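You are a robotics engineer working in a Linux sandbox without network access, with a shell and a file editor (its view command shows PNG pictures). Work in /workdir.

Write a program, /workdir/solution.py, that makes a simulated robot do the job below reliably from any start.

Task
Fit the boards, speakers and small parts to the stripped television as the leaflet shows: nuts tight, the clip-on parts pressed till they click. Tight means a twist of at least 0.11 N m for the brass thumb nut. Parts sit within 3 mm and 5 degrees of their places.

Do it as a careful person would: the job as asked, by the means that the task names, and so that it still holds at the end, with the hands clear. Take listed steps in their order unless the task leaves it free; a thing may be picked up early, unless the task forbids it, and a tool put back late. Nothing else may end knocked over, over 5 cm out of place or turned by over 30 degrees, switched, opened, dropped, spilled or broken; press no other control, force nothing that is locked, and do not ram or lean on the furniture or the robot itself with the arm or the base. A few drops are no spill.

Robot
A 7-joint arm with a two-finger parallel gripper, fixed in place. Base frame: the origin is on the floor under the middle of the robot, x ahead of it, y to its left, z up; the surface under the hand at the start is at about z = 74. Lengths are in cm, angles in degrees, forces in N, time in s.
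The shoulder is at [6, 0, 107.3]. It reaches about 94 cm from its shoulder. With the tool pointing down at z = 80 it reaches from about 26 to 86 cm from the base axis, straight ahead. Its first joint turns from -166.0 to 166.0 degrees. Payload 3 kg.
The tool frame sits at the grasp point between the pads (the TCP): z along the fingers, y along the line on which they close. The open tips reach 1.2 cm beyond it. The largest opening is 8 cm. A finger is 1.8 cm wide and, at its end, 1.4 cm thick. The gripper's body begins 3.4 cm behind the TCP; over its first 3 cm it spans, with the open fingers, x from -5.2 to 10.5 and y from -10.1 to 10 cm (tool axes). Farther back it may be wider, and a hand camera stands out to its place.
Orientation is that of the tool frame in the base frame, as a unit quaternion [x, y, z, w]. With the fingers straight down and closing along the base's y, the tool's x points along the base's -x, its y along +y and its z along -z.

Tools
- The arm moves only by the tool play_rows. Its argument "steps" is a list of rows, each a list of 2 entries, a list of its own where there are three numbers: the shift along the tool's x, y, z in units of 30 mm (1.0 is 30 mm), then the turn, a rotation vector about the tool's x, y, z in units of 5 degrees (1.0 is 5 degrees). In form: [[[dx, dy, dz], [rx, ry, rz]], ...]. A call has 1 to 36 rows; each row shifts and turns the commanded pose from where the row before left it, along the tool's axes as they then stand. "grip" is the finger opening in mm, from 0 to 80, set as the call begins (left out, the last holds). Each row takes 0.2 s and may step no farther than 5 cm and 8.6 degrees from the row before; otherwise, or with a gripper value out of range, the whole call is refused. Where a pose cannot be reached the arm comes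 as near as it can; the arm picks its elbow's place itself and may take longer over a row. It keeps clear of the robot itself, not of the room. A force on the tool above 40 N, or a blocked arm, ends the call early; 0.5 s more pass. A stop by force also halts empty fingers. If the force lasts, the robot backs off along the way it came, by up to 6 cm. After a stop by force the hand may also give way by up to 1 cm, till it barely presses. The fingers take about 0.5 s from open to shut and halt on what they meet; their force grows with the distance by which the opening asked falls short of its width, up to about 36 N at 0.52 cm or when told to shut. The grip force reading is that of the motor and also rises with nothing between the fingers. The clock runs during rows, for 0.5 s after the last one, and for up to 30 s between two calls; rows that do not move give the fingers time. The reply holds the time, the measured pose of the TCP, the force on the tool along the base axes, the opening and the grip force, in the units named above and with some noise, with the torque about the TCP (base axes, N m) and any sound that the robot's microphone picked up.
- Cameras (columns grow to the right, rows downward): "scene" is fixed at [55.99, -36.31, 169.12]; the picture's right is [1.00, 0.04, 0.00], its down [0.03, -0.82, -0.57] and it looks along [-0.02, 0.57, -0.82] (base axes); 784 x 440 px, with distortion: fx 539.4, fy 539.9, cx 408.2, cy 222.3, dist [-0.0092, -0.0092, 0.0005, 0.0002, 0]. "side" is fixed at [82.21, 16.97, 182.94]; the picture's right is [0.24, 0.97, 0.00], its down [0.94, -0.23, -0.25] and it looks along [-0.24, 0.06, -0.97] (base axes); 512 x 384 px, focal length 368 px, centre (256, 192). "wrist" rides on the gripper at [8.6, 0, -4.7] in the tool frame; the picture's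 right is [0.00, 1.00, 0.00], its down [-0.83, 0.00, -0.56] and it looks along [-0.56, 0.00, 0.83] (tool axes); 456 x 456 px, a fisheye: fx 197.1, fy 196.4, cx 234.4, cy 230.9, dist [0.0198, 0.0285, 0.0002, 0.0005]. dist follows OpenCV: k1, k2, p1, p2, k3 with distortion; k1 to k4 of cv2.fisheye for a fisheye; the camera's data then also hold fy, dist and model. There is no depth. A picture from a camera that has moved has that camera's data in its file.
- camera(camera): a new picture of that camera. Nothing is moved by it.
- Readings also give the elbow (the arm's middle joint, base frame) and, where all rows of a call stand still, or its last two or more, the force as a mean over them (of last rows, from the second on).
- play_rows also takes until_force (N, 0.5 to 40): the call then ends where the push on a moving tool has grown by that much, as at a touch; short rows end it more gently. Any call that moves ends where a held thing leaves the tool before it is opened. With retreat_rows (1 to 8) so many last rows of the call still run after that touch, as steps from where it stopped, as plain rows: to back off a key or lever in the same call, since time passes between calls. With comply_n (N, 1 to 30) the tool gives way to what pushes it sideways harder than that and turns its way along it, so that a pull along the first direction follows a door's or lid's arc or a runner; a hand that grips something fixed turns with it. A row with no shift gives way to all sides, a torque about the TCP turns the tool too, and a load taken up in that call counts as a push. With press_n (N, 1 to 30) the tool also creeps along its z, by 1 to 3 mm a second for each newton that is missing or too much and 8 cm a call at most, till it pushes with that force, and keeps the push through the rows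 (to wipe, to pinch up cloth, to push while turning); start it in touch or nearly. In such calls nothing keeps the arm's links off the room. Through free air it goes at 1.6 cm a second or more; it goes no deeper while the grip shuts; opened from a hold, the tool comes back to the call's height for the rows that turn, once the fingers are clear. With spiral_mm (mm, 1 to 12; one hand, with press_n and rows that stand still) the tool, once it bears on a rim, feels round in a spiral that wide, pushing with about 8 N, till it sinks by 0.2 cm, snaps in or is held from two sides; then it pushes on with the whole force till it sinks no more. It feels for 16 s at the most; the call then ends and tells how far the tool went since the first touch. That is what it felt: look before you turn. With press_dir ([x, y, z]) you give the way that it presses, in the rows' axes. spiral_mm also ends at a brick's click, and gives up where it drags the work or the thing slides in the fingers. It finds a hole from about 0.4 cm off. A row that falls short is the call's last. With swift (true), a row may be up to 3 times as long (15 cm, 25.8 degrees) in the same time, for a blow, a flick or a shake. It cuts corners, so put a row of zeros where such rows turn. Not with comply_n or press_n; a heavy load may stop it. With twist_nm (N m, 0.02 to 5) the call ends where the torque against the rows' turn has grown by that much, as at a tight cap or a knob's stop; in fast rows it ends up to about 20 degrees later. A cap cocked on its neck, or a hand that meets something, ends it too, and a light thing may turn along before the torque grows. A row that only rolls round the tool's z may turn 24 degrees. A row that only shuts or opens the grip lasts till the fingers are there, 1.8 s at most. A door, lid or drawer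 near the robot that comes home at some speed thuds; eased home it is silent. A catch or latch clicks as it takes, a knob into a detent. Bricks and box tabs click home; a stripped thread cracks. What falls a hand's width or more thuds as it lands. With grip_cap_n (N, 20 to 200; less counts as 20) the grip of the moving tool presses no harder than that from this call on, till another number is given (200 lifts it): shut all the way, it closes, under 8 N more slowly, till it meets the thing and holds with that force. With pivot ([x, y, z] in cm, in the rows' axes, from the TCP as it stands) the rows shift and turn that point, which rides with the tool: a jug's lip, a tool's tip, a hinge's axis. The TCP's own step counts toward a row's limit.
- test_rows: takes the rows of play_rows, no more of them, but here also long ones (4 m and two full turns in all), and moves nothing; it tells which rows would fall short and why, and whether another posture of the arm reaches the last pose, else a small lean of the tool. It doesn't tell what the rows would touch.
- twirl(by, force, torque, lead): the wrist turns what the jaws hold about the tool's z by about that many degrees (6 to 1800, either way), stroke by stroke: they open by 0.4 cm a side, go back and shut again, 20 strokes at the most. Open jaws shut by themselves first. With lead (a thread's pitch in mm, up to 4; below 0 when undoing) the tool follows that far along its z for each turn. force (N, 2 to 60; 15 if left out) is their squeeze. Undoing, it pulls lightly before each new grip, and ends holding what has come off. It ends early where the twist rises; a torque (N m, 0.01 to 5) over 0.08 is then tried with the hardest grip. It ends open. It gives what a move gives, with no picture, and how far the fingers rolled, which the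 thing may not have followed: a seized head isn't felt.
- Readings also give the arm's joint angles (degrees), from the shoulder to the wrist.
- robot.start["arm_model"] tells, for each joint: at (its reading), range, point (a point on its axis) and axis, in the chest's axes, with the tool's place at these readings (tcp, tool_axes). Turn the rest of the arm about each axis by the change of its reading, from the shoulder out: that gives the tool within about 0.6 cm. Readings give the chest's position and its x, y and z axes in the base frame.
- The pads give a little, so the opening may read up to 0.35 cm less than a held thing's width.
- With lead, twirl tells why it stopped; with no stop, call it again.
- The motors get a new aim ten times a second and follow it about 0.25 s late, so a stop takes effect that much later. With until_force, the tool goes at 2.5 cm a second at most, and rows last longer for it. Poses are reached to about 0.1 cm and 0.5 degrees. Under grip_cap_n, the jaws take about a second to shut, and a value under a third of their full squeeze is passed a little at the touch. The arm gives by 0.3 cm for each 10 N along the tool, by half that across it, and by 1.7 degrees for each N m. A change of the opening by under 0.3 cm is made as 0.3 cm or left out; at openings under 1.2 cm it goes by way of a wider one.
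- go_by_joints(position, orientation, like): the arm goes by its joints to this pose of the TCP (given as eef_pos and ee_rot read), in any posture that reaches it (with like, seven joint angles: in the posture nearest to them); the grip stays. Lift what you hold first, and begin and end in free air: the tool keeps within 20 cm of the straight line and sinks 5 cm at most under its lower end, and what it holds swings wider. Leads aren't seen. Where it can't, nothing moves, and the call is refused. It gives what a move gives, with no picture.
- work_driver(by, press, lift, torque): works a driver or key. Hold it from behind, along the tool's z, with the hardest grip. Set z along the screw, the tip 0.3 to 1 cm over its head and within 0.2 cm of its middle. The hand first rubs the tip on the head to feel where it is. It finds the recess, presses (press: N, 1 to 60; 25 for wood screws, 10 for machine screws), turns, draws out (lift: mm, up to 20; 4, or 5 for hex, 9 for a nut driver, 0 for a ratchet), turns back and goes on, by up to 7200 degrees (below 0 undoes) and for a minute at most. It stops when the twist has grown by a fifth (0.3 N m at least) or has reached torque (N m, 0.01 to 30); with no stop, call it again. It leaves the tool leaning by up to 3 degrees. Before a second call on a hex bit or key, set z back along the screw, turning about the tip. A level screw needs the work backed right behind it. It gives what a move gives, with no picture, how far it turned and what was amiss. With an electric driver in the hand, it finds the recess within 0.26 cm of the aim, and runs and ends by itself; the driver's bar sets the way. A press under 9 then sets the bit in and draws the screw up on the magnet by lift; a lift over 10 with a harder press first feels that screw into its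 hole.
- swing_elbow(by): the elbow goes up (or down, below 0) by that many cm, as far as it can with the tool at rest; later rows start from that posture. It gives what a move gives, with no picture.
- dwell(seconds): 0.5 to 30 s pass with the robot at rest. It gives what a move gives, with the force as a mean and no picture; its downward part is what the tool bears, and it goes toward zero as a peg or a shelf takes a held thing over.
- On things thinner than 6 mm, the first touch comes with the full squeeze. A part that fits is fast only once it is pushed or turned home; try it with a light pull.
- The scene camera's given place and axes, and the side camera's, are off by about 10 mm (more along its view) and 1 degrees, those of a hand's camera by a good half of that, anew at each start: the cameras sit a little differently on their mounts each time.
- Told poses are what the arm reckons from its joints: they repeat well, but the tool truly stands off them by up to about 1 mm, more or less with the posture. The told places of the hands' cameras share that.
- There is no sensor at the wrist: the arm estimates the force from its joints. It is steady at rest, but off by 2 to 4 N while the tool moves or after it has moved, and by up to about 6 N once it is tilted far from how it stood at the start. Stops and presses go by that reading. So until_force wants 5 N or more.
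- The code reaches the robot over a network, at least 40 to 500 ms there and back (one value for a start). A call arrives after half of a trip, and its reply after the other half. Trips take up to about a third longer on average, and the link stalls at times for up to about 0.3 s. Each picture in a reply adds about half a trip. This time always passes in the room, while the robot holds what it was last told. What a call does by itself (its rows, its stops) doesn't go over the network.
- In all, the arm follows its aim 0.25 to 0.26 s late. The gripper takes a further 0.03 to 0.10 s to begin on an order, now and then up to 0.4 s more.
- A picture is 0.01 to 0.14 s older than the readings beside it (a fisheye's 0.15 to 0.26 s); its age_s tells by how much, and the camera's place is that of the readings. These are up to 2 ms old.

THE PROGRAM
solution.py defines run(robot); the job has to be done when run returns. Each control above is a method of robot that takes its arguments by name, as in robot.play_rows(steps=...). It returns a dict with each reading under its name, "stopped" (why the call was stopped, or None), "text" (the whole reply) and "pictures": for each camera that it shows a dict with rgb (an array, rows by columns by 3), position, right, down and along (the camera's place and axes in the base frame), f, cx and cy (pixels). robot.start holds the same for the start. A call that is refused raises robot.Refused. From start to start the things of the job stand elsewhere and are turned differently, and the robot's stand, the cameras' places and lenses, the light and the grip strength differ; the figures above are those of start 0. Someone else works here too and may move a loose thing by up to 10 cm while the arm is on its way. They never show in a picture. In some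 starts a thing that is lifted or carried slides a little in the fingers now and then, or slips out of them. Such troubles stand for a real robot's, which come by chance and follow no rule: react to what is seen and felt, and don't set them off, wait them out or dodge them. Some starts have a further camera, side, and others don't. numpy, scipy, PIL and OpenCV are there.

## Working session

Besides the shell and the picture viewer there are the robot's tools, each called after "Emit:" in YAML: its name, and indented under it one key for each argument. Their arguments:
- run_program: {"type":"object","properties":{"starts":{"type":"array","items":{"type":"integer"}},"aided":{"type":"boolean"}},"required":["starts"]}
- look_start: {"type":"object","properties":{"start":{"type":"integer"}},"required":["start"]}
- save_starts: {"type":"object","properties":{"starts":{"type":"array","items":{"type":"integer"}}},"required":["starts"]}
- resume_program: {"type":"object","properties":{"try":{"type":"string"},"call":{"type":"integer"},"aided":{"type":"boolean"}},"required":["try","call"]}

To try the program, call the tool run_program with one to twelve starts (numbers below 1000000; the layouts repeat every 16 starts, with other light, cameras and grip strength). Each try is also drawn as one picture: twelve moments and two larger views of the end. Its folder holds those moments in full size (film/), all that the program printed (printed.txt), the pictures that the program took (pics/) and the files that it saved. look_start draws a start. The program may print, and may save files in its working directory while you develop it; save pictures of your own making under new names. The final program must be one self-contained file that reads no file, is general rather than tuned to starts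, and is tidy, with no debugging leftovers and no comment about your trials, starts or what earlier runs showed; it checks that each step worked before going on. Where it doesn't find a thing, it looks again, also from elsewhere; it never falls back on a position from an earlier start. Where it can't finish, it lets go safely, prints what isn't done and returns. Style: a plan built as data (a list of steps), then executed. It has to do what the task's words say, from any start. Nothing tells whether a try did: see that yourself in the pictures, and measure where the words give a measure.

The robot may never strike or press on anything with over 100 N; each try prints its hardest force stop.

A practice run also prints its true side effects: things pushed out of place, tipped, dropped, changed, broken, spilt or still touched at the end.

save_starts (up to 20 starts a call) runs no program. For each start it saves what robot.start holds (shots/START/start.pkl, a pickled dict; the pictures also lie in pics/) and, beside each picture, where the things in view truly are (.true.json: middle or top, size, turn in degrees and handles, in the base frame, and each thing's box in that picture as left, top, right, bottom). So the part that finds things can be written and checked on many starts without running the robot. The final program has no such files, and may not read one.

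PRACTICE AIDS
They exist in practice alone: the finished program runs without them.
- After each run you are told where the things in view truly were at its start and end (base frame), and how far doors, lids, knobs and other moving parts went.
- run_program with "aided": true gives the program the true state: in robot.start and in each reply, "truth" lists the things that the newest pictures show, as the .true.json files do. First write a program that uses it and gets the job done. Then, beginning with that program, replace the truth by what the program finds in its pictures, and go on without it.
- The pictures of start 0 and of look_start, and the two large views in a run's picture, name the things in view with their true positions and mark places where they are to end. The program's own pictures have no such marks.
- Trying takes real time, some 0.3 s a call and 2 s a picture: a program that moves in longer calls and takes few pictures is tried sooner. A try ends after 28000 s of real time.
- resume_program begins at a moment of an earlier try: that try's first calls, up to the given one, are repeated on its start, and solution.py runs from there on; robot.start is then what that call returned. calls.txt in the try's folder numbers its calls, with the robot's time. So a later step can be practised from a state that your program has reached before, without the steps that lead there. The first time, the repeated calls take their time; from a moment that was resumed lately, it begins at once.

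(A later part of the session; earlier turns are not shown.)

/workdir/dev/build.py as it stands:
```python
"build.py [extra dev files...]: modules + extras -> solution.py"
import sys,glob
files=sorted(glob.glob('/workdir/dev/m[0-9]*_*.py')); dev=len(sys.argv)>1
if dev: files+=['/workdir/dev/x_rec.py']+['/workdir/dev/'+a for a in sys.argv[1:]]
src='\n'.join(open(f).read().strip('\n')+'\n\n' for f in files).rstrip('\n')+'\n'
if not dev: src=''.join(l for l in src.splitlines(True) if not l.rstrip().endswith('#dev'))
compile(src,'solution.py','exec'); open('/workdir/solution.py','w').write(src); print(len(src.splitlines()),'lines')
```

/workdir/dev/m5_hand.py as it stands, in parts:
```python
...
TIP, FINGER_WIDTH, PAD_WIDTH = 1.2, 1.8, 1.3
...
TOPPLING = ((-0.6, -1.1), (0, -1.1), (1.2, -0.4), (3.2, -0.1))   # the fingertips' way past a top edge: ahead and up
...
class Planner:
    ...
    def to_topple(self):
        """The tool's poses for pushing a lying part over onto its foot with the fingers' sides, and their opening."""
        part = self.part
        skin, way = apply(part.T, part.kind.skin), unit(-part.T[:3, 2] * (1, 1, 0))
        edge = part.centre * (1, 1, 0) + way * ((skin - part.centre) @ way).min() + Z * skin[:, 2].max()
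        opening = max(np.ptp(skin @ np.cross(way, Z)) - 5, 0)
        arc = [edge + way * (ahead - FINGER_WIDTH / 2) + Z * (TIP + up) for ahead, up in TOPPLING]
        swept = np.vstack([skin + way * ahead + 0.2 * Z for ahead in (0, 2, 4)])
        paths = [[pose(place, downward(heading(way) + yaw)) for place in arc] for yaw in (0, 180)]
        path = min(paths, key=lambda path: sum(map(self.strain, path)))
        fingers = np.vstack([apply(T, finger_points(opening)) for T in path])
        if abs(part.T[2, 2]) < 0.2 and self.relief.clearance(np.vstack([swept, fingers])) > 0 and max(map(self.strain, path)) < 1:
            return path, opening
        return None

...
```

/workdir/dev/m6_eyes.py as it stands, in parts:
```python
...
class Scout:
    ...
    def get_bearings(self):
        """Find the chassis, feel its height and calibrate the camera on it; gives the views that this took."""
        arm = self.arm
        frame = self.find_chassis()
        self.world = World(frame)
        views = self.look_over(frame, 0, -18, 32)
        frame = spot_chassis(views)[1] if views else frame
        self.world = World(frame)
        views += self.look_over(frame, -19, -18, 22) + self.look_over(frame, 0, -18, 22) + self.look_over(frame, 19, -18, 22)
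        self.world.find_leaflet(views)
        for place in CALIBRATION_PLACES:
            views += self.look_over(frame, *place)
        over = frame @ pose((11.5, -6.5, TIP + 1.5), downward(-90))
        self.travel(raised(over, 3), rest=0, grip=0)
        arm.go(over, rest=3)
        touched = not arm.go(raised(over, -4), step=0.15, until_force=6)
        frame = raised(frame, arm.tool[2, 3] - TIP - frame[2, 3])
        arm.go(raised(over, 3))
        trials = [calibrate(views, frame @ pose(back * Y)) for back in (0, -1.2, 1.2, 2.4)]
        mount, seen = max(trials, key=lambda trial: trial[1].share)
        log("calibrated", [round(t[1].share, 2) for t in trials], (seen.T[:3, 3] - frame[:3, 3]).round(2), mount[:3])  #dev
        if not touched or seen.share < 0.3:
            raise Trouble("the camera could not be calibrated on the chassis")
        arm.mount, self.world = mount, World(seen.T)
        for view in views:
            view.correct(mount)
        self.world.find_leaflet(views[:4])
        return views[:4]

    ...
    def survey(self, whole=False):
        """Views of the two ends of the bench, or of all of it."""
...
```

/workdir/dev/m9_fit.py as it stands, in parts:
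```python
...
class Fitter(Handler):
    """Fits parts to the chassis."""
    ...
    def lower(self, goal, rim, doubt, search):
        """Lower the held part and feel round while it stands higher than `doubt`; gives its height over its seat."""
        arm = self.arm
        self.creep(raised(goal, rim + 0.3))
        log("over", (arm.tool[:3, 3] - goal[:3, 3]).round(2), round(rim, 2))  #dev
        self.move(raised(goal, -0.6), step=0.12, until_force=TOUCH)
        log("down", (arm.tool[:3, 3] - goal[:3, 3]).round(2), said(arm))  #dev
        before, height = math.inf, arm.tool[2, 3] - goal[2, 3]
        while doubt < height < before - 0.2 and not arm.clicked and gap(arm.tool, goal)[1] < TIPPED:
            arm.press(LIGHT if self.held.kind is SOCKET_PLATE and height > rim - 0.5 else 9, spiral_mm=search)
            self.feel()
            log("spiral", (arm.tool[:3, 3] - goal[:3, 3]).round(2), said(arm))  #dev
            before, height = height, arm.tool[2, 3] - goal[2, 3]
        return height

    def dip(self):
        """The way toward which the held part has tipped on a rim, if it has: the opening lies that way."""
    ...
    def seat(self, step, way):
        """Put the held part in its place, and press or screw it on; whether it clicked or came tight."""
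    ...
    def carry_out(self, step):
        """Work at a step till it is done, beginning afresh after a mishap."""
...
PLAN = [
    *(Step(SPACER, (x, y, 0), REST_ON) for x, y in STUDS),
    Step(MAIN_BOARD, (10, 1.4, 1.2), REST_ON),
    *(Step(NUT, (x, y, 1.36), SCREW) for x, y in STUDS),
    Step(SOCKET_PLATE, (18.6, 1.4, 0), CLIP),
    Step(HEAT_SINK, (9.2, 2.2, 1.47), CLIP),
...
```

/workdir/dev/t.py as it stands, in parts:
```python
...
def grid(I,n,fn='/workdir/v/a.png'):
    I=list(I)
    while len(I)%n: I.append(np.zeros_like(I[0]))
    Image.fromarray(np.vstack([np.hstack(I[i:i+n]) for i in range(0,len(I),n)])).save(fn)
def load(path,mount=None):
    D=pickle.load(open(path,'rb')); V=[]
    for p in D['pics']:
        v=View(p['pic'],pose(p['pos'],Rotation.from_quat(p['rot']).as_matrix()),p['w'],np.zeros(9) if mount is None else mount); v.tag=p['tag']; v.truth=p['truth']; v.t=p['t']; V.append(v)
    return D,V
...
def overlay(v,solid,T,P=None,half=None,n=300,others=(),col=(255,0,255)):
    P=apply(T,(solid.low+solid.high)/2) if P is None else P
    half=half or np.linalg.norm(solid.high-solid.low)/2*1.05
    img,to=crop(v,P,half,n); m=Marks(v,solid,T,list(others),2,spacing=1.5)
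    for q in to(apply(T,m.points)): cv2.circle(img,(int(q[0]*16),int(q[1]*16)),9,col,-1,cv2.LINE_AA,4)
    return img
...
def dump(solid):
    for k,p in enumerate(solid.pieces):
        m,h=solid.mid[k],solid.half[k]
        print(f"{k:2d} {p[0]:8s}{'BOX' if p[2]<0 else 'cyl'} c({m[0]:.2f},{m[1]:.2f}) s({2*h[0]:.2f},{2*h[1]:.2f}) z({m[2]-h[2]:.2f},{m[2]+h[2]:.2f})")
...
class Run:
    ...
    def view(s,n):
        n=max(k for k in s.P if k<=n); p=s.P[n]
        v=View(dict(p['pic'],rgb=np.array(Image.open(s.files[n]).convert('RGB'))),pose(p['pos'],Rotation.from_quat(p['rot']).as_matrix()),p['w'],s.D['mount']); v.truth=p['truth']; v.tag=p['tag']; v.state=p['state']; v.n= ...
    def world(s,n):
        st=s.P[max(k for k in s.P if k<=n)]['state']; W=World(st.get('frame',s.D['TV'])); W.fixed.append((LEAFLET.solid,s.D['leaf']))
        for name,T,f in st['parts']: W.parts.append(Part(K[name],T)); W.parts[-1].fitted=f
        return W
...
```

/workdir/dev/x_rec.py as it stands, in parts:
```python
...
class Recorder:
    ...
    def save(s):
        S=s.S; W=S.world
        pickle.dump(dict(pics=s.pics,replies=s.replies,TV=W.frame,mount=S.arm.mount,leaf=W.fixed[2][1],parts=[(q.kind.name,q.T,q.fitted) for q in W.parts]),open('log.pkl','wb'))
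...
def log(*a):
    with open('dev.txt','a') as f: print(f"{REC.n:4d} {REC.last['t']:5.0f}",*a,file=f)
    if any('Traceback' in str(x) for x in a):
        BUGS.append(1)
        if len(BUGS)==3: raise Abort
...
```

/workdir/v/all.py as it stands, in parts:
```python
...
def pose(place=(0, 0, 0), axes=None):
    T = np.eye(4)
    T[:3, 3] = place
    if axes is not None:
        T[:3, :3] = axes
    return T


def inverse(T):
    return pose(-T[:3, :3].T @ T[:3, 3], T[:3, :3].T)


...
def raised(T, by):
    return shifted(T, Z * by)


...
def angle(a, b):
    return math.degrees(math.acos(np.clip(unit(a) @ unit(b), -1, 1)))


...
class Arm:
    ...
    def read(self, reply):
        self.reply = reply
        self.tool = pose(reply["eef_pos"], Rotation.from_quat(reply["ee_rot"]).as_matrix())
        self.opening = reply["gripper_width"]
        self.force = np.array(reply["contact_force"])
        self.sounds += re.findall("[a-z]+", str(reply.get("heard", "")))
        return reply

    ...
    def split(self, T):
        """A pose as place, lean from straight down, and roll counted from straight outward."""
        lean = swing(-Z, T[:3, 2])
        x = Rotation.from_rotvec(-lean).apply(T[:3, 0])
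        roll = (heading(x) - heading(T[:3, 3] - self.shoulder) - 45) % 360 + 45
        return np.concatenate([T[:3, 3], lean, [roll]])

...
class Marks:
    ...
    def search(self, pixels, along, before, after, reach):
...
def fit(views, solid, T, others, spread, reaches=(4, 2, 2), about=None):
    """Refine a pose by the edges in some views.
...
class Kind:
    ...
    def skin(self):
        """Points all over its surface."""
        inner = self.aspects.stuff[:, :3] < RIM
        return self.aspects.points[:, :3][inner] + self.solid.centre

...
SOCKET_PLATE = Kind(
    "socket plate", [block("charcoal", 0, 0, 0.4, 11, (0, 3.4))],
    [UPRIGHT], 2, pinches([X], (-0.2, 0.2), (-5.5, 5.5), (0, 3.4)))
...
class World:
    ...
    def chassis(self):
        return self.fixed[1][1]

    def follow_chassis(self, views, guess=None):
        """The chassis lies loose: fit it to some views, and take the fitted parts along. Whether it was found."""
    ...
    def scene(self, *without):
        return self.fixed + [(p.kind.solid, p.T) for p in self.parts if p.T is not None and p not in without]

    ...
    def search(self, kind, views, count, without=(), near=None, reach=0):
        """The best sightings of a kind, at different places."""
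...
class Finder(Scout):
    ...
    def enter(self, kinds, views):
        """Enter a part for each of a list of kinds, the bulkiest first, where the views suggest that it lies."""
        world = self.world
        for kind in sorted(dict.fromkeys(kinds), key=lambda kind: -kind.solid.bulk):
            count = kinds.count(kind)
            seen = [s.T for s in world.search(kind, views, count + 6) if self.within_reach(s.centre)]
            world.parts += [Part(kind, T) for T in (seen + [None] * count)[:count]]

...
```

```bash
cd /workdir/dev; python - <<'E'
import pickle,glob,re,os
out=[]
for d in sorted(glob.glob('/workdir/runs/02[03467]_*')):
    if os.path.exists(d+'/log.pkl'):
        D=pickle.load(open(d+'/log.pkl','rb')); r=[t for n,name,kw,k,t in D['replies'] if kw.get('until_force')==6][0]
        out.append((d[-12:].split('/')[-1],round(float(D['TV'][2,3]),2),eval(re.search(r'contact_force: (.*)',r)[1])[2]))
print(out)
E
grep -h toppled ../runs/02[034]*/dev.txt | cut -c1-90
```

```text
[('020_start0', 76.42, 0.2), ('020_start10', 76.43, 2.0), ('020_start14', 76.4, 2.8), ('020_start2', 76.42, 0.5), ('020_start3', 76.44, 2.1), ('020_start4', 76.4, 1.8), ('020_start5', 76.42, 1.8), ('020_start6', 76.4, 1.0), ('020_start8', 76.44, 2.2), ('020_start9', 76.47, -0.5), ('023_start0', 76.45, 1.8), ('023_start1', 76.42, -0.4), ('023_start11', 76.46, 2.8), ('023_start12', 76.5, -0.3), ('023_start13', 76.43, 0.7), ('023_start14', 76.4, 3.8), ('023_start15', 76.43, 1.5), ('023_start4', 76.41, 0.6), ('023_start5', 76.42, 2.3), ('023_start7', 76.48, 0.6), ('023_start8', 76.45, 1.3), ('023_start9', 76.48, -0.2), ('024_start12', 76.51, 1.0), ('024_start15', 76.42, 2.2), ('024_start16', 76.44, 1.5), ('024_start18', 76.42, 2.7), ('024_start19', 76.43, 0.8), ('024_start22', 76.4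, 0.8), ('024_start25', 76.42, 0.2), ('024_start26', 76.46, 3.5), ('024_start28', 76.43, 1.8), ('024_start29', 76.46, 0.5), ('024_start31', 76.56, 1.1), ('026_start102', 76.52, 1.9), ('026_start110', 76.45, 0.3), ('026_start22', 76.42, 7.6), ('026_start26', 76.46, 2.9), ('027_start105', 76.49, 1.1), ('027_start113', 76.46, 3.5), ('027_start115', 76.43, 0.5), ('027_start22', 76.42, 2.4)]
 636  1789 toppled F[ 1. -1.  3.] w4.4  {"joints allow a turn about the tool's z of": [70.
 621  1854 toppled F[ 1.  0. -0.] w0.0  {"joints allow a turn about the tool's z of": [180
 639  1859 toppled F[-0. -1. -2.] w4.38  {"joints allow a turn about the tool's z of": [80
 686  1812 toppled F[-0. -0.  2.] w0.0  {"joints allow a turn about the tool's z of": [210
 694  1959 toppled F[ 1. -1.  0.] w4.37  {"joints allow a turn about the tool's z of": [70
 824  2288 toppled F[-1.  1.  0.] w4.41  {"joints allow a turn about the tool's z of": [90
 772  2110 toppled F[ 0. -1. -2.] w0.0  {"joints allow a turn about the tool's z of": [120
 727  2049 toppled F[-0.  0.  1.] w4.4  {"joints allow a turn about the tool's z of": [80.
 742  2062 toppled F[0. 0. 0.] w4.37  {"joints allow a turn about the tool's z of": [250.0
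 703  1864 toppled F[ 1. -1.  2.] w0.0  {"joints allow a turn about the tool's z of": [210
 770  2283 toppled F[-0.  2.  2.] w0.0 stopped in row 11: the force on the tool passed its
 780  2308 toppled F[-1.  0.  0.] w0.0  {"joints allow a turn about the tool's z of": [300
```

```bash
cd /workdir/dev; export OMP_NUM_THREADS=1 OPENBLAS_NUM_THREADS=1; python - <<'E'
def sub(f,a,b):
    s=open(f).read(); assert s.count(a)==1,(f,a,s.count(a)); open(f,'w').write(s.replace(a,b))
sub('m6_eyes.py','raised(over, -4), step=0.15','raised(over, -4), step=0.1')
sub('m5_hand.py','''        arc = [edge + way * (ahead - FINGER_WIDTH / 2) + Z * (TIP + up) for ahead, up in TOPPLING]
''','''        deepest = 0.25 - np.ptp(skin[:, 2])
        arc = [edge + way * (ahead - FINGER_WIDTH / 2) + Z * (TIP + max(up, deepest)) for ahead, up in TOPPLING]
''')
f='m9_fit.py'
sub(f,'''        """Lower the held part and feel round while it stands higher than `doubt`; gives its height over its seat."""
''','''        """Lower the held part and feel round while it stands higher than `doubt`.

        Gives its height over its seat, which is infinite if it has come down beside that.
        """
''')
sub(f,'''            before, height = height, arm.tool[2, 3] - goal[2, 3]
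        return height
''','''            before, height = height, arm.tool[2, 3] - goal[2, 3]
        strayed = np.linalg.norm(((arm.tool - goal) @ self.in_hand)[:2, 3])
        return height if strayed < 0.55 else math.inf
''')
E
cat > e17.py <<'E'
def run(robot):
    R=Recorder(robot); S=R.S=Fitter(R); arm=S.arm
    V=S.get_bearings()+S.survey(); S.enter([s.kind for s in PLAN],V); W=S.world; R.tag=9; log('==',9)
    try:
        S.carry_out(PLAN[9]); log('DONE')
    except Exception: log(traceback.format_exc())
    R.save()
E
python build.py e17.py
```

```text
2225 lines
```

Emit:
run_program:
  starts: [113,115]
  aided: true

```text
start 113: the program ran to its end; ended at 960 s after 489 calls; force stops 0; side effects: none; picture: runs/028_start113/film.png
truly, at the start (base frame, cm): nylon spacer middle [38.1, 18.3, 74.6], turned -81.0 degrees; nylon spacer middle [45.6, 21.6, 75.4], turned 172.0 degrees; nylon spacer middle [38.9, -10.2, 74.6], turned -150.0 degrees; nylon spacer middle [44.6, -7.9, 75.4], turned 156.0 degrees; green main board middle [72.2, -33.4, 76.5], turned -169.0 degrees; blue timing board middle [57.2, 43.0, 76.3], turned -90.0 degrees; brass thumb nut middle [38.9, 10.5, 74.7], turned -133.0 degrees; brass thumb nut middle [41.3, 2.9, 75.5], turned 47.0 degrees; brass thumb nut middle [37.9, -15.6, 74.7], turned -22.0 degrees; brass thumb nut middle [42.7, -13.2, 75.5], turned 84.0 degrees; black heat sink middle [56.0, -31.8, 75.6], turned 79.0 degrees; brown supply board middle [67.1, 42.7, 76.8], turned -172.0 degrees; tin shield middle [65.2, 29.3, 75.8], turned 157.0 degrees; small speaker middle [53.0, 33.5, 76.0], turned -94.0 degrees; small speaker middle [39.0, -31.9, 75.9], turned -113.0 degrees; white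 mains inlet middle [46.8, 32.2, 75.7], turned 151.0 degrees
truly, at the end (base frame, cm): nylon spacer middle [38.1, 18.3, 74.6], turned -81.0 degrees; nylon spacer middle [45.6, 21.6, 75.4], turned 172.0 degrees; nylon spacer middle [38.9, -10.2, 74.6], turned -150.0 degrees; nylon spacer middle [44.6, -7.9, 75.4], turned 156.0 degrees; green main board middle [72.2, -33.4, 76.5], turned -169.0 degrees; blue timing board middle [57.2, 43.0, 76.3], turned -90.0 degrees; brass thumb nut middle [38.9, 10.5, 74.7], turned -133.0 degrees; brass thumb nut middle [41.3, 2.9, 75.5], turned 47.0 degrees; brass thumb nut middle [37.9, -15.6, 74.7], turned -22.0 degrees; brass thumb nut middle [42.7, -13.2, 75.5], turned 84.0 degrees; black heat sink middle [56.0, -31.8, 75.6], turned 79.0 degrees; brown supply board middle [67.1, 42.7, 76.8], turned -172.0 degrees; tin shield middle [65.2, 29.3, 75.8], turned 157.0 degrees; small speaker middle [53.0, 33.5, 76.0], turned -94.0 degrees; small speaker middle [39.0, -31.9, 75.9], turned -113.0 degrees; white mains inlet middle [46.8, 32.2, 75.7], turned 151.0 degrees

start 115: the program ran to its end; ended at 158 s after 65 calls; force stops 0; side effects: none; picture: runs/028_start115/film.png
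truly, at the start (base frame, cm): nylon spacer middle [38.1, 31.3, 75.4], turned -107.0 degrees; nylon spacer middle [38.5, 22.6, 74.6], turned 29.0 degrees; nylon spacer middle [34.9, 34.6, 75.4], turned 76.0 degrees; nylon spacer middle [29.9, 32.2, 74.6], turned -143.0 degrees; green main board middle [87.8, 17.6, 76.4], turned 161.0 degrees; blue timing board middle [20.6, 67.3, 76.3], turned -45.0 degrees; brass thumb nut middle [24.9, 42.1, 75.5], turned -151.0 degrees; brass thumb nut middle [41.2, 19.4, 74.7], turned -126.0 degrees; brass thumb nut middle [46.1, 19.0, 75.5], turned -27.0 degrees; brass thumb nut middle [53.8, 16.3, 75.5], turned 0.0 degrees; black heat sink middle [57.0, 8.1, 75.6], turned -122.0 degrees; brown supply board middle [37.2, 68.7, 76.8], turned -62.0 degrees; tin shield middle [28.6, 60.5, 75.8], turned -81.0 degrees; small speaker middle [22.0, 55.2, 76.0], turned -45.0 degrees; small speaker middle [65.4, 12.4, 76.0], turned -45.0 degrees; white mains inlet middle [16.0, 61.4, 75.7], turned -45.0 degrees
truly, at the end (base frame, cm): nylon spacer middle [38.1, 31.3, 75.4], turned -107.0 degrees; nylon spacer middle [38.5, 22.6, 74.6], turned 29.0 degrees; nylon spacer middle [34.9, 34.6, 75.4], turned 76.0 degrees; nylon spacer middle [29.9, 32.2, 74.6], turned -143.0 degrees; green main board middle [87.8, 17.6, 76.4], turned 161.0 degrees; blue timing board middle [20.6, 67.3, 76.3], turned -45.0 degrees; brass thumb nut middle [24.9, 42.1, 75.5], turned -151.0 degrees; brass thumb nut middle [41.2, 19.4, 74.7], turned -126.0 degrees; brass thumb nut middle [46.1, 19.0, 75.5], turned -27.0 degrees; brass thumb nut middle [53.8, 16.3, 75.5], turned 0.0 degrees; black heat sink middle [57.0, 8.1, 75.6], turned -122.0 degrees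; brown supply board middle [37.2, 68.7, 76.8], turned -62.0 degrees; tin shield middle [28.6, 60.5, 75.8], turned -81.0 degrees; small speaker middle [22.0, 55.2, 76.0], turned -45.0 degrees; small speaker middle [65.4, 12.4, 76.0], turned -45.0 degrees; white mains inlet middle [16.0, 61.4, 75.7], turned -45.0 degrees
```

```bash
cd /workdir/dev; python lg.py '028_*' | cut -c1-200
```

```text
# 028_start113
36 70 == 9
42 107 identify socket plate .91/0.39/0.91 t10
44 114 pick axX o1.6 G[0 0 2.5] sl0 tilt10 c-.01 share .63 moved [0 .13 -.]
48 121 shut .35 for .4 [-.05 -.29 -.15 .6 -.4 -.] 38.9
49 122 hold 1.8 .0
51 126 hold 1.8 .0
51 126 held .81>0.81 [.07 -.1 -.02 -.3 .5 .2] t1
51 126 tv .60 [0 -.02 .01] [.02 -.03 .1]
54 130 over [.06 -.05 2.08] 1.73
55 131 down [.04 -.04 1.9] F[1. 0 1.] w0.35 stop 3
56 136 spiral [.06 -.02 .44] F[1. -1. 1.] w0.35 stop 10 SANK {went [.02, .02, -1.46], }
57 141 spiral [-.09 0 .42] F[-1. 0 1.] w0.35 stop 10 SANK {went [-.15, .03, .02], }
58 144 press 12 [61.77 -15.48 79.54] F[-6. 1. 13.] w0.35
59 146 press 18 [61.76 -15.5 79.44] F[-8. 3. 17.] w0.35 {'heard': 'snap'}
61 150 open [0 -.6 -.1] ['snap']
66 158 tv .44 [-.04 .05 -.01] [-.03 -.06 .1]
66 158 check .52/0.61 [.08 -.02 .73 -3.4 1.4 1.3] t4 ['snap']
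66 158 trouble the socket plate does not sit fast in its place 8.0
73 170 identify socket plate 1.27/0.60/1.27 t0
75 175 pick axX o1.6 G[0 0 2.5] sl0 tilt0 c-.16 share .73 moved [-.04 -.07 .03]
79 181 shut .35 for .4 [-.01 .04 -.06 0 .3 -.] 39.1
80 182 stuck .4031128874149267 F[0 0 -10.] w0.35 stop 4
82 186 open [.2 -1. -.1] ['snap']
87 194 tv .45 [.04 -.05 -.02] [.02 -.03 .1]
87 194 check .53/0.63 [.06 .66 .66 3.7 1.5 -.5] t4 ['snap']
87 194 trouble the socket plate does not sit fast in its place 8.0
94 206 identify socket plate 1.06/0.43/1.06 t1
96 211 pick axX o1.6 G[0 0 2.5] sl0 tilt1 c-.12 share .75 moved [.02 -.07 -.01]
100 217 shut .35 for .4 [-.03 .02 0 -.3 .1 -.2] 38.8
101 219 hold 1.95 .07
101 219 trouble the socket plate has slid down between the fingers .28
104 223 held .13>0.42 [0 -.06 .5 .1 -1. .2] t2
109 232 set down -.04 [-1.3 -2.6 -.8]
110 233 open [1.4 -.8 1.3] ['snap']
117 248 identify socket plate 1.17/0.52/1.17 t1
127 269 identify socket plate 1.19/0.54/1.19 t1
133 281 identify socket plate .33/0.25/0.33 t4
153 318 identify socket plate 1.19/0.53/1.19 t1
159 330 identify socket plate -.39/0.09/-.39 t10
165 342 identify socket plate -.30/0.05/-.30 t13
171 354 identify socket plate .59/0.56/0.59 t0
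173 358 pick axX o1.6 G[0 0 2.5] sl0 tilt1 c-.14 share .71 moved [-.04 -.06 -.04]
177 364 shut .35 for .4 [.01 .06 -.02 -.2 -.5 -.] 39.3
178 366 stuck 1.3924798023669953 F[0 1. -10.] w0.35 stop 5
180 369 open [.5 -1.7 .] ['snap']
185 377 tv .46 [.04 -.2 -.03] [.22 -.02 .2]
185 377 check .47/0.56 [.1 .01 .87 -3.3 1.4 1.3] t4 ['snap']
185 377 trouble the socket plate does not sit fast in its place 8.0
192 389 identify socket plate 1.19/0.54/1.19 t1
202 408 identify socket plate 1.28/0.63/1.28 t0
208 422 identify socket plate -.49/0.02/-.49 t12
228 460 identify socket plate 1.21/0.56/1.21 t0
234 472 identify socket plate -.47/0.08/-.47 t26
241 486 identify socket plate -.37/0.05/-.37 t10
247 501 identify socket plate .03/0.00/0.03 t15
249 504 pick axX o1.6 G[0 0 2.5] sl0 tilt0 c-.15 share .74 moved [-.01 -.01 .02]
253 510 shut .35 for .4 [.02 .04 -.03 .2 -.1 -.1] 38.9
254 511 stuck .5024937810560443 F[1. 1. -10.] w0.35 stop 4
256 514 open [.5 .2 2.1] ['snap']
261 523 tv .44 [.01 -.09 -.01] [.31 -.03 .2]
261 523 check .51/0.61 [.12 .24 .94 -1.5 1.5 .7] t2 ['snap']
261 523 trouble the socket plate does not sit fast in its place 8.0
268 535 identify socket plate 1.12/0.48/1.12 t1
278 554 identify socket plate 1.26/0.62/1.26 t0
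284 569 identify socket plate .41/0.16/0.41 t32
304 607 identify socket plate 1.12/0.50/1.12 t1
310 618 identify socket plate -.42/0.08/-.42 t18
317 632 identify socket plate -.35/0.04/-.35 t15
323 646 identify socket plate .23/0.18/0.23 t22
325 650 pick axX o1.6 G[0 0 2.5] sl0 tilt0 c-.15 share .81 moved [.04 -.03 -.02]
329 657 shut .35 for .4 [-.05 -.01 .01 .1 .2 -.1] 38.7
330 658 stuck 1.1006361796706514 F[-2. 0 -10.] w0.35 stop 5
332 661 open [.7 -1.2 .5] ['snap']
337 669 tv .46 [.06 -.17 -.02] [.49 .02 .3]
337 669 check .52/0.62 [.12 .29 1. -1.3 1.8 .6] t2 ['snap']
337 669 trouble the socket plate does not sit fast in its place 8.0
344 681 identify socket plate 1.27/0.59/1.27 t0
354 700 identify socket plate 1.34/0.68/1.34 t0
360 714 identify socket plate .44/0.09/0.44 t38
380 752 identify socket plate 1.16/0.53/1.16 t0
386 764 identify socket plate .07/0.31/0.07 t14
392 776 identify socket plate -.29/0.05/-.29 t14
398 790 identify socket plate .00/0.00/0.00 t0
400 794 pick axX o1.6 G[0 0 2.5] sl0 tilt0 c-.15 share .75 moved [-.02 0 .01]
404 800 shut .35 for .4 [-.02 .03 -.02 -.3 .1 .] 38.7
405 802 stuck .3535533905932828 F[0 1. -10.] w0.35 stop 4
407 805 open [1.1 -.3 .1] ['snap']
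412 813 tv .46 [.01 -.1 -.02] [.59 .03 .3]
412 813 check .55/0.63 [.06 .69 .68 3.9 1.7 -.6] t4 ['snap']
412 813 trouble the socket plate does not sit fast in its place 8.0
419 825 identify socket plate 1.31/0.63/1.31 t0
429 844 identify socket plate 1.38/0.71/1.38 t0
435 859 identify socket plate .16/0.14/0.16 t15
455 896 identify socket plate 1.30/0.65/1.30 t0
461 908 identify socket plate -.43/0.27/-.43 t26
468 922 identify socket plate -.36/0.03/-.36 t5
474 935 identify socket plate .75/0.41/0.75 t1
476 939 pick axX o1.6 G[0 0 2.5] sl0 tilt0 c-.15 share .80 moved [-.04 -.03 -.01]
480 945 shut .35 for .4 [-.05 .04 -.04 .3 0 -.] 39.3
481 947 stuck 1.1662761251093263 F[3. -1. -9.] w0.35 stop 5
483 950 open [1.1 -.6 1.1] ['snap']
488 958 tv .46 [.12 -.08 -.02] [.68 .09 .5]
488 958 check .56/0.65 [.06 .67 .66 3.8 1.6 -.6] t4 ['snap']
488 958 trouble the socket plate does not sit fast in its place 8.0
489 960 Traceback (most recent call last):
File "solution.py", line 2223, in run
S.carry_out(PLAN[9]); log('DONE')
~~~~~~~~~~~^^^^^^^^^
File "solution.py", line 2112, in carry_out
raise Trouble(troubles[-1] if troubles else f"the {step.kind.name} could not be turned upright")
<run_path>.Trouble: the socket plate does not sit fast in its place

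# 028_start115
36 73 == 9
42 110 identify socket plate 1.39/0.72/1.39 t0
44 117 pick axX o1.6 G[0 0 2.5] sl0 tilt0 c-.16 share .74 moved [.04 .01 -.]
48 124 shut .37 for .4 [-.04 0 -.01 -.3 0 .2] 31.7
49 126 hold 1.94 .0
51 130 hold 1.94 .0
51 130 held .87>0.87 [-.02 0 .01 0 -.4 -.1] t1
51 130 tv .54 [0 0 .04] [0 .03 -.1]
54 133 over [.01 -.02 1.98] 1.73
55 135 down [-.05 .05 1.67] F[1. 2. 1.] w0.37 stop 7
56 140 spiral [.06 .08 .08] F[0 0 -1.] w0.37 stop 10 SANK {went [.11, .05, -1.66], }
57 143 press 12 [65.36 29.1 79.07] F[-6. -3. 11.] w0.37
58 146 press 18 [65.36 29.08 78.95] F[-9. -4. 17.] w0.37 {'heard': 'snap'}
60 149 open [-1.1 0 -1.4] ['snap']
65 158 tv .45 [.07 .04 .02] [.02 .05 .1]
65 158 check .66/0.74 [-.02 .13 .12 .8 .9 -.] t1 ['snap']
65 158 DONE
```

```bash
cd /workdir/dev; export OMP_NUM_THREADS=1 OPENBLAS_NUM_THREADS=1; sed -n '/^class Run/,$p' t.py | cut -c1-260; cat pv.py; cat > c_q.py <<'E'
exec(open('/workdir/dev/t.py').read())
np.set_printoptions(precision=2,suppress=True)
R=Run('028_start113'); ns=sorted(R.P); print(ns[:40]); I=[]
for grp,ref in (([38,40,42],44),([64,66,69],75)):
    W=R.world(ref); p=[p for p in W.parts if p.kind is SOCKET_PLATE][0]; print(inverse(W.chassis)@p.T)
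    T=p.T if ref==44 else W.chassis@pose(PLAN[9].place)
    for n in grp: I.append(overlay(R.view(n),SOCKET_PLATE.solid,T,n=450,others=W.scene(p)))
grid(I,3)
E
python c_q.py
```

```text
class Run:
    "a recorded try: R.view(n) is the picture of call n, R.world(n) the program's world then"
    def __init__(s,name):
        s.path='/workdir/runs/'+name; s.D=pickle.load(open(s.path+'/log.pkl','rb')); s.P={p['n']:p for p in s.D['pics']}
        s.files=dict(zip(s.P,sorted(glob.glob(s.path+'/pics/*_wrist.png'),key=lambda f:int(f.split('/')[-1].split('_')[0]))[1:]))
    def view(s,n):
        n=max(k for k in s.P if k<=n); p=s.P[n]
        v=View(dict(p['pic'],rgb=np.array(Image.open(s.files[n]).convert('RGB'))),pose(p['pos'],Rotation.from_quat(p['rot']).as_matrix()),p['w'],s.D['mount']); v.truth=p['truth']; v.tag=p['tag']; v.state=p['state']; v.n=n; return v
    def world(s,n):
        st=s.P[max(k for k in s.P if k<=n)]['state']; W=World(st.get('frame',s.D['TV'])); W.fixed.append((LEAFLET.solid,s.D['leaf']))
        for name,T,f in st['parts']: W.parts.append(Part(K[name],T)); W.parts[-1].fitted=f
        return W
    def text(s,n): return [r for r in s.D['replies'] if r[0]==n][0]
def first_views(name,count=11):
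    "the calibration views of a try, its mount and its chassis"
    path='/workdir/runs/'+name; D=pickle.load(open(path+'/log.pkl','rb'))
    if 'n' in D['pics'][0]: R=Run(name); V=[R.view(n) for n in sorted(R.P)[:count+2]]
    else: V=load(path+'/log.pkl',D['mount'])[1][:count+2]
    return V,D['mount'],D['TV']
"pv.py run n n n ... : whole pictures"
exec(open('/workdir/dev/t.py').read())
ims=[]; run=None
for a in sys.argv[1:]:
    if '_' in a: run=Run(a); continue
    im=run.view(int(a)).rgb.copy(); cv2.putText(im,a,(5,20),0,.6,(255,255,0),2); ims.append(im)
k=3 if len(ims)!=4 else 2
while len(ims)%k: ims.append(ims[0]*0)
Image.fromarray(np.vstack([np.hstack(ims[i:i+k]) for i in range(0,len(ims),k)])).save('/workdir/v/a.png')
[1, 2, 4, 6, 8, 10, 12, 14, 16, 18, 20, 22, 24, 30, 32, 34, 36, 38, 40, 42, 44, 51, 64, 66, 69, 71, 73, 75, 85, 87, 90, 92, 94, 96, 104, 113, 115, 117, 119, 121]
[[  0.98   0.02   0.18  41.15]
 [ -0.01   1.    -0.03 -11.97]
 [ -0.18   0.03   0.98  -1.2 ]
 [  0.     0.     0.     1.  ]]
[[ 1.   -0.01  0.   18.55]
 [ 0.01  1.   -0.    1.36]
 [-0.    0.    1.    0.05]
 [ 0.    0.    0.    1.  ]]
```

View /workdir/v/a.png

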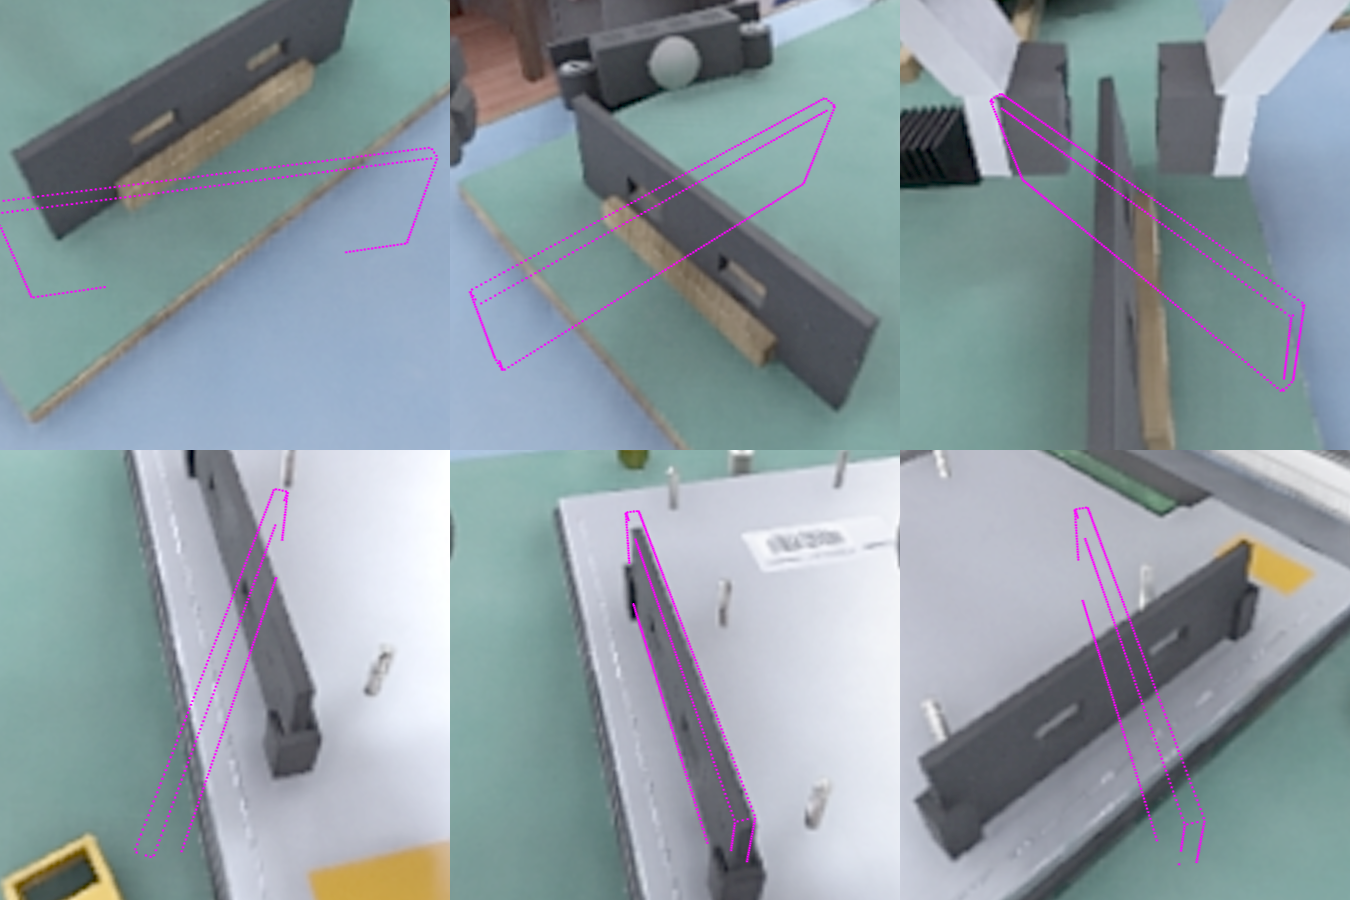

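```bash
cd /workdir/dev; export OMP_NUM_THREADS=1 OPENBLAS_NUM_THREADS=1; sed -i "s/s.P={p\['n'\]:p for p in s.D\['pics'\]}/s.P={p['n']:p for p in s.D['pics'] if p['pic']['f']<300}/" t.py; cat >> c_q.py <<'E'
V=[R.view(n) for n in (64,66)]; W=R.world(69); p=[p for p in W.parts if p.kind is SOCKET_PLATE][0]; seat=W.chassis@pose(PLAN[9].place); spread=np.array([0.15] * 3 + [3] * 3)
for T in (np.eye(4),pose(.35*Z),pose(.45*Z),pose(.7*Z)):
    f=fit(V,p.kind.solid,seat@T,W.scene(p),spread,(5,3,2)); o=inverse(seat)@f.T; print(round(f.share,2),round(f.found),f.sought,o[:3,3],Rotation.from_matrix(o[:3,:3]).as_rotvec(degrees=True))
E
python c_q.py
```

```text
[2, 4, 6, 8, 10, 12, 14, 16, 18, 20, 22, 24, 30, 32, 34, 36, 38, 40, 42, 44, 51, 64, 66, 69, 71, 73, 75, 85, 87, 90, 92, 94, 96, 104, 113, 115, 117, 119, 121, 123]
[[  0.98   0.02   0.18  41.15]
 [ -0.01   1.    -0.03 -11.97]
 [ -0.18   0.03   0.98  -1.2 ]
 [  0.     0.     0.     1.  ]]
[[ 1.   -0.01  0.   18.55]
 [ 0.01  1.   -0.    1.36]
 [-0.    0.    1.    0.05]
 [ 0.    0.    0.    1.  ]]
0.52 256 493 [ 0.08 -0.02  0.73] [-3.36  1.37  1.3 ]
0.51 252 495 [ 0.09 -0.02  0.8 ] [-3.69  1.5   1.35]
0.51 251 495 [0.1  0.04 0.85] [-3.29  1.55  1.24]
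0.51 258 502 [0.1  0.02 0.87] [-3.57  1.59  1.28]
```

View /workdir/v/a.png

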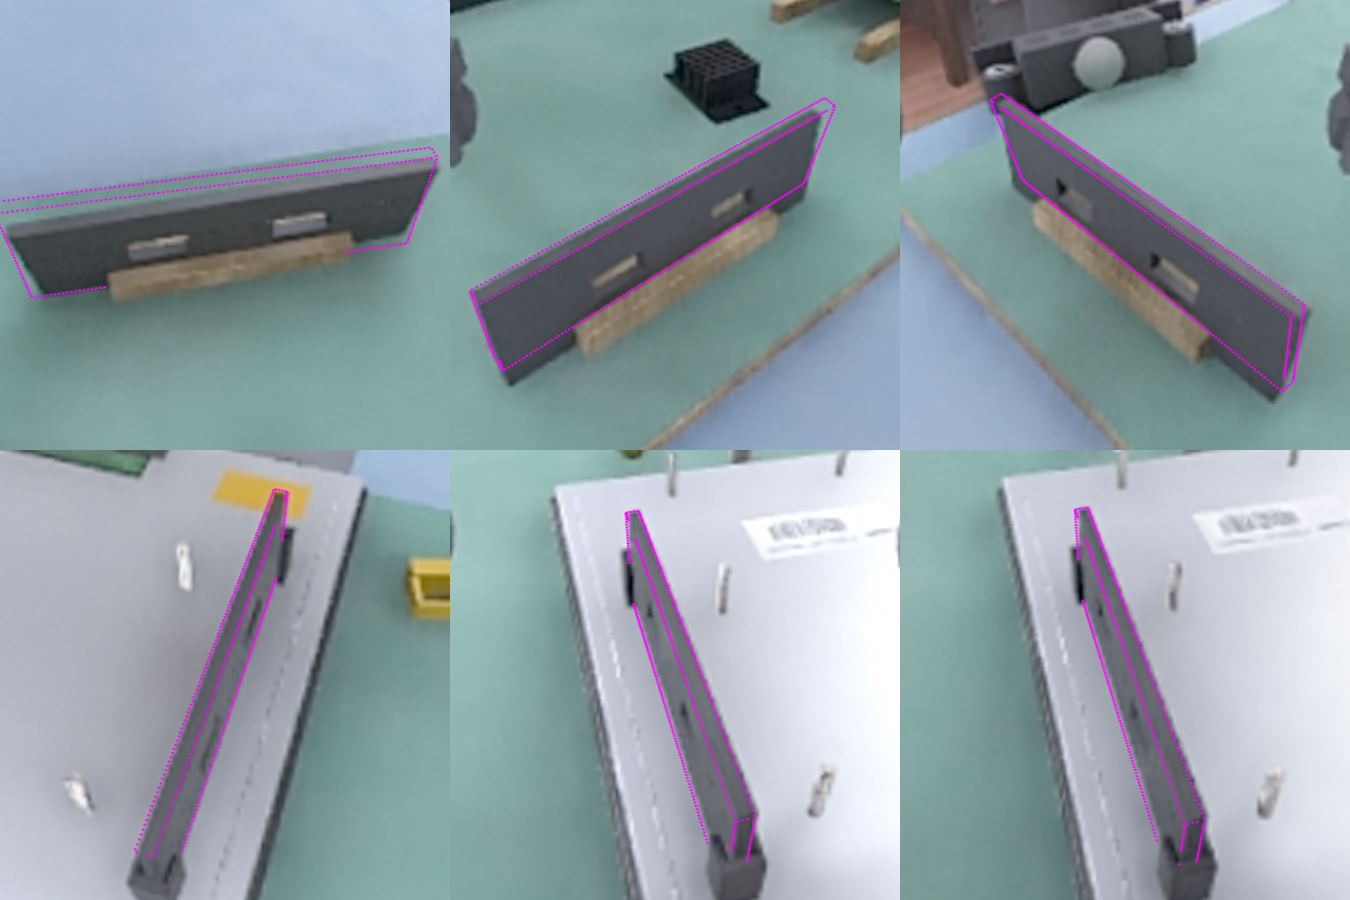

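```bash
cd /workdir/dev; export OMP_NUM_THREADS=1 OPENBLAS_NUM_THREADS=1; cat > c_ms.py <<'E'
exec(open('/workdir/dev/t.py').read())
from multiprocessing import Pool
import re,os
np.set_printoptions(precision=2,suppress=True)
def one(name):
    R=Run(name); out=[]; k=-1; ns=sorted(R.P)
    for l in open(R.path+'/dev.txt'):
        m=re.match(r' *\d+ +\d+ == (\d+)',l)
        if m: k=int(m[1])
        m=re.match(r' *(\d+) +\d+ check (\S+) \[([^\]]*)\]',l)
        if m:
            n=int(m[1]); V=[R.view(q) for q in [q for q in ns if q<=n][-2:]]; W=R.world(n); step=PLAN[k]; seat=W.chassis@pose(step.place)
            p=min((p for p in W.parts if p.kind is step.kind and p.fitted),key=lambda p:np.linalg.norm(p.T[:3,3]-seat[:3,3])); W.follow_chassis(V); sc=W.scene(p)
            free=max((fit(V,p.kind.solid,G,sc,np.array([.15]*3+[3]*3),(5,3,2)) for G in (p.T,raised(p.T,.35))),key=lambda f:f.share)
            r=[fit(V,p.kind.solid,raised(p.T,d),sc,np.array([.03,.03,.003,.05,.05,.3]),(3,2)) for d in (0,-.25,-.4)]
            o=inverse(p.T)@free.T
            out.append((step.kind.name,name,n,free.share,o[2,3],angle(o[:3,2],Z),*[f.share/max(free.share,.01) for f in r]))
    return out
def log(*a): pass
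def six(D): return np.zeros(6)
if __name__=='__main__':
    names=[d.split('/')[-1] for d in sorted(glob.glob('/workdir/runs/02[48]_*')+glob.glob('/workdir/runs/023_start1*')) if os.path.exists(d+'/log.pkl')]
    with Pool(2) as p: A=sum(p.map(one,names),[])
    pickle.dump(A,open('/workdir/v/ms.pkl','wb'))
    for kind in dict.fromkeys(a[0] for a in A):
        B=np.array([a[3:] for a in A if a[0]==kind]); q=lambda c,ps:np.quantile(B[:,c],ps)
        print(kind,len(B),'share',q(0,[0,.5]),'z',q(1,[0,.05,.95,1]),'tilt',q(2,[.95,1]),'tight',q(3,[0,.05,.5]),'.25 high',q(4,[.5,.95,1]),'.4',q(5,[.5,1]))
E
time python c_ms.py
```

```text
nylon spacer 68 share [0.18 0.35] z [-0.07 -0.04  0.14  0.18] tilt [1.78 2.48] tight [0.54 0.75 0.95] .25 high [0.51 0.66 0.85] .4 [0.5  0.66]
main board 16 share [0.45 0.54] z [-0.08 -0.07  0.    0.01] tilt [0.41 0.54] tight [0.93 0.95 0.98] .25 high [0.64 0.69 0.72] .4 [0.48 0.54]
thumb nut 64 share [0.3  0.39] z [-0.12 -0.08  0.1   0.16] tilt [2.2  3.26] tight [0.58 0.71 0.92] .25 high [0.45 0.64 0.71] .4 [0.31 0.52]
socket plate 23 share [0.45 0.53] z [-0.15 -0.14  0.97  0.99] tilt [3.96 4.24] tight [0.72 0.74 0.91] .25 high [0.68 0.81 0.82] .4 [0.67 0.78]
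heat sink 15 share [0.5  0.58] z [-0.03 -0.01  0.11  0.14] tilt [1.49 1.71] tight [0.91 0.92 0.97] .25 high [0.6  0.75 0.78] .4 [0.55 0.67]
mains inlet 15 share [0.29 0.37] z [-0.05 -0.03  0.1   0.13] tilt [2.   3.17] tight [0.6  0.7  0.93] .25 high [0.44 0.59 0.61] .4 [0.36 0.5 ]
supply board 13 share [0.31 0.41] z [0.04 0.04 0.1  0.12] tilt [0.54 0.61] tight [0.81 0.85 0.96] .25 high [0.64 0.75 0.75] .4 [0.56 0.72]
timing board 13 share [0.6  0.69] z [-0.04 -0.03  0.04  0.06] tilt [0.93 1.31] tight [0.91 0.95 0.99] .25 high [0.52 0.65 0.7 ] .4 [0.4  0.53]
tin shield 13 share [0.4  0.48] z [-0.02 -0.01  0.09  0.1 ] tilt [0.6 0.7] tight [0.74 0.78 0.98] .25 high [0.25 0.31 0.38] .4 [0.17 0.24]
speaker 26 share [0.52 0.62] z [-0.08 -0.08  0.06  0.11] tilt [1.26 1.55] tight [0.87 0.88 0.96] .25 high [0.55 0.72 0.75] .4 [0.49 0.64]
cable saddle 34 share [0.31 0.39] z [-0.13 -0.11  0.12  0.19] tilt [2.65 4.69] tight [0.61 0.67 0.91] .25 high [0.61 0.72 0.76] .4 [0.51 0.63]
key block 12 share [0.57 0.61] z [0.02 0.03 0.17 0.21] tilt [1.93 2.56] tight [0.61 0.63 0.78] .25 high [0.33 0.39 0.39] .4 [0.32 0.45]
real	1m45.023s
user	3m21.656s
sys	0m0.742s
```

```bash
cd /workdir; ls; ls dev; wc -l dev/m*.py; cat dev/build.py
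```

```text
dev
pics
runs
shots
solution.py
start0
v
ba.py
bak
base.py
build.py
c_b.py
c_cal.py
c_cl.py
c_d.py
c_d2.py
c_fc.py
c_find.py
c_held.py
c_id.py
c_ms.py
c_plan.py
c_q.py
c_sp.py
c_st.py
dp.py
e1.py
e10.py
e11.py
e12.py
e13.py
e14.py
e15.py
e16.py
e17.py
e2.py
e3.py
e4.py
e5.py
e6.py
e7.py
e8.py
e9.py
f_parts.py
f_parts2.py
f_tv.py
jq.py
lg.py
m0_core.py
m1_arm.py
m1b_stuff.py
m2_solid.py
m2b_models.py
m2c_parts.py
m3_find.py
m3b_search.py
m3c_parts.py
m4_world.py
m5_hand.py
m6_eyes.py
m7_find.py
m8_handle.py
m9_fit.py
pv.py
rp.py
shapes.py
show.py
t.py
x_rec.py
   170 dev/m0_core.py
   165 dev/m1_arm.py
    46 dev/m1b_stuff.py
   249 dev/m2_solid.py
    32 dev/m2b_models.py
    12 dev/m2c_parts.py
    48 dev/m3_find.py
   111 dev/m3b_search.py
   144 dev/m3c_parts.py
   188 dev/m4_world.py
   272 dev/m5_hand.py
   174 dev/m6_eyes.py
    84 dev/m7_find.py
   179 dev/m8_handle.py
   274 dev/m9_fit.py
  2148 total
"build.py [extra dev files...]: modules + extras -> solution.py"
import sys,glob
files=sorted(glob.glob('/workdir/dev/m[0-9]*_*.py')); dev=len(sys.argv)>1
if dev: files+=['/workdir/dev/x_rec.py']+['/workdir/dev/'+a for a in sys.argv[1:]]
src='\n'.join(open(f).read().strip('\n')+'\n\n' for f in files).rstrip('\n')+'\n'
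if not dev: src=''.join(l for l in src.splitlines(True) if not l.rstrip().endswith('#dev'))
compile(src,'solution.py','exec'); open('/workdir/solution.py','w').write(src); print(len(src.splitlines()),'lines')
```

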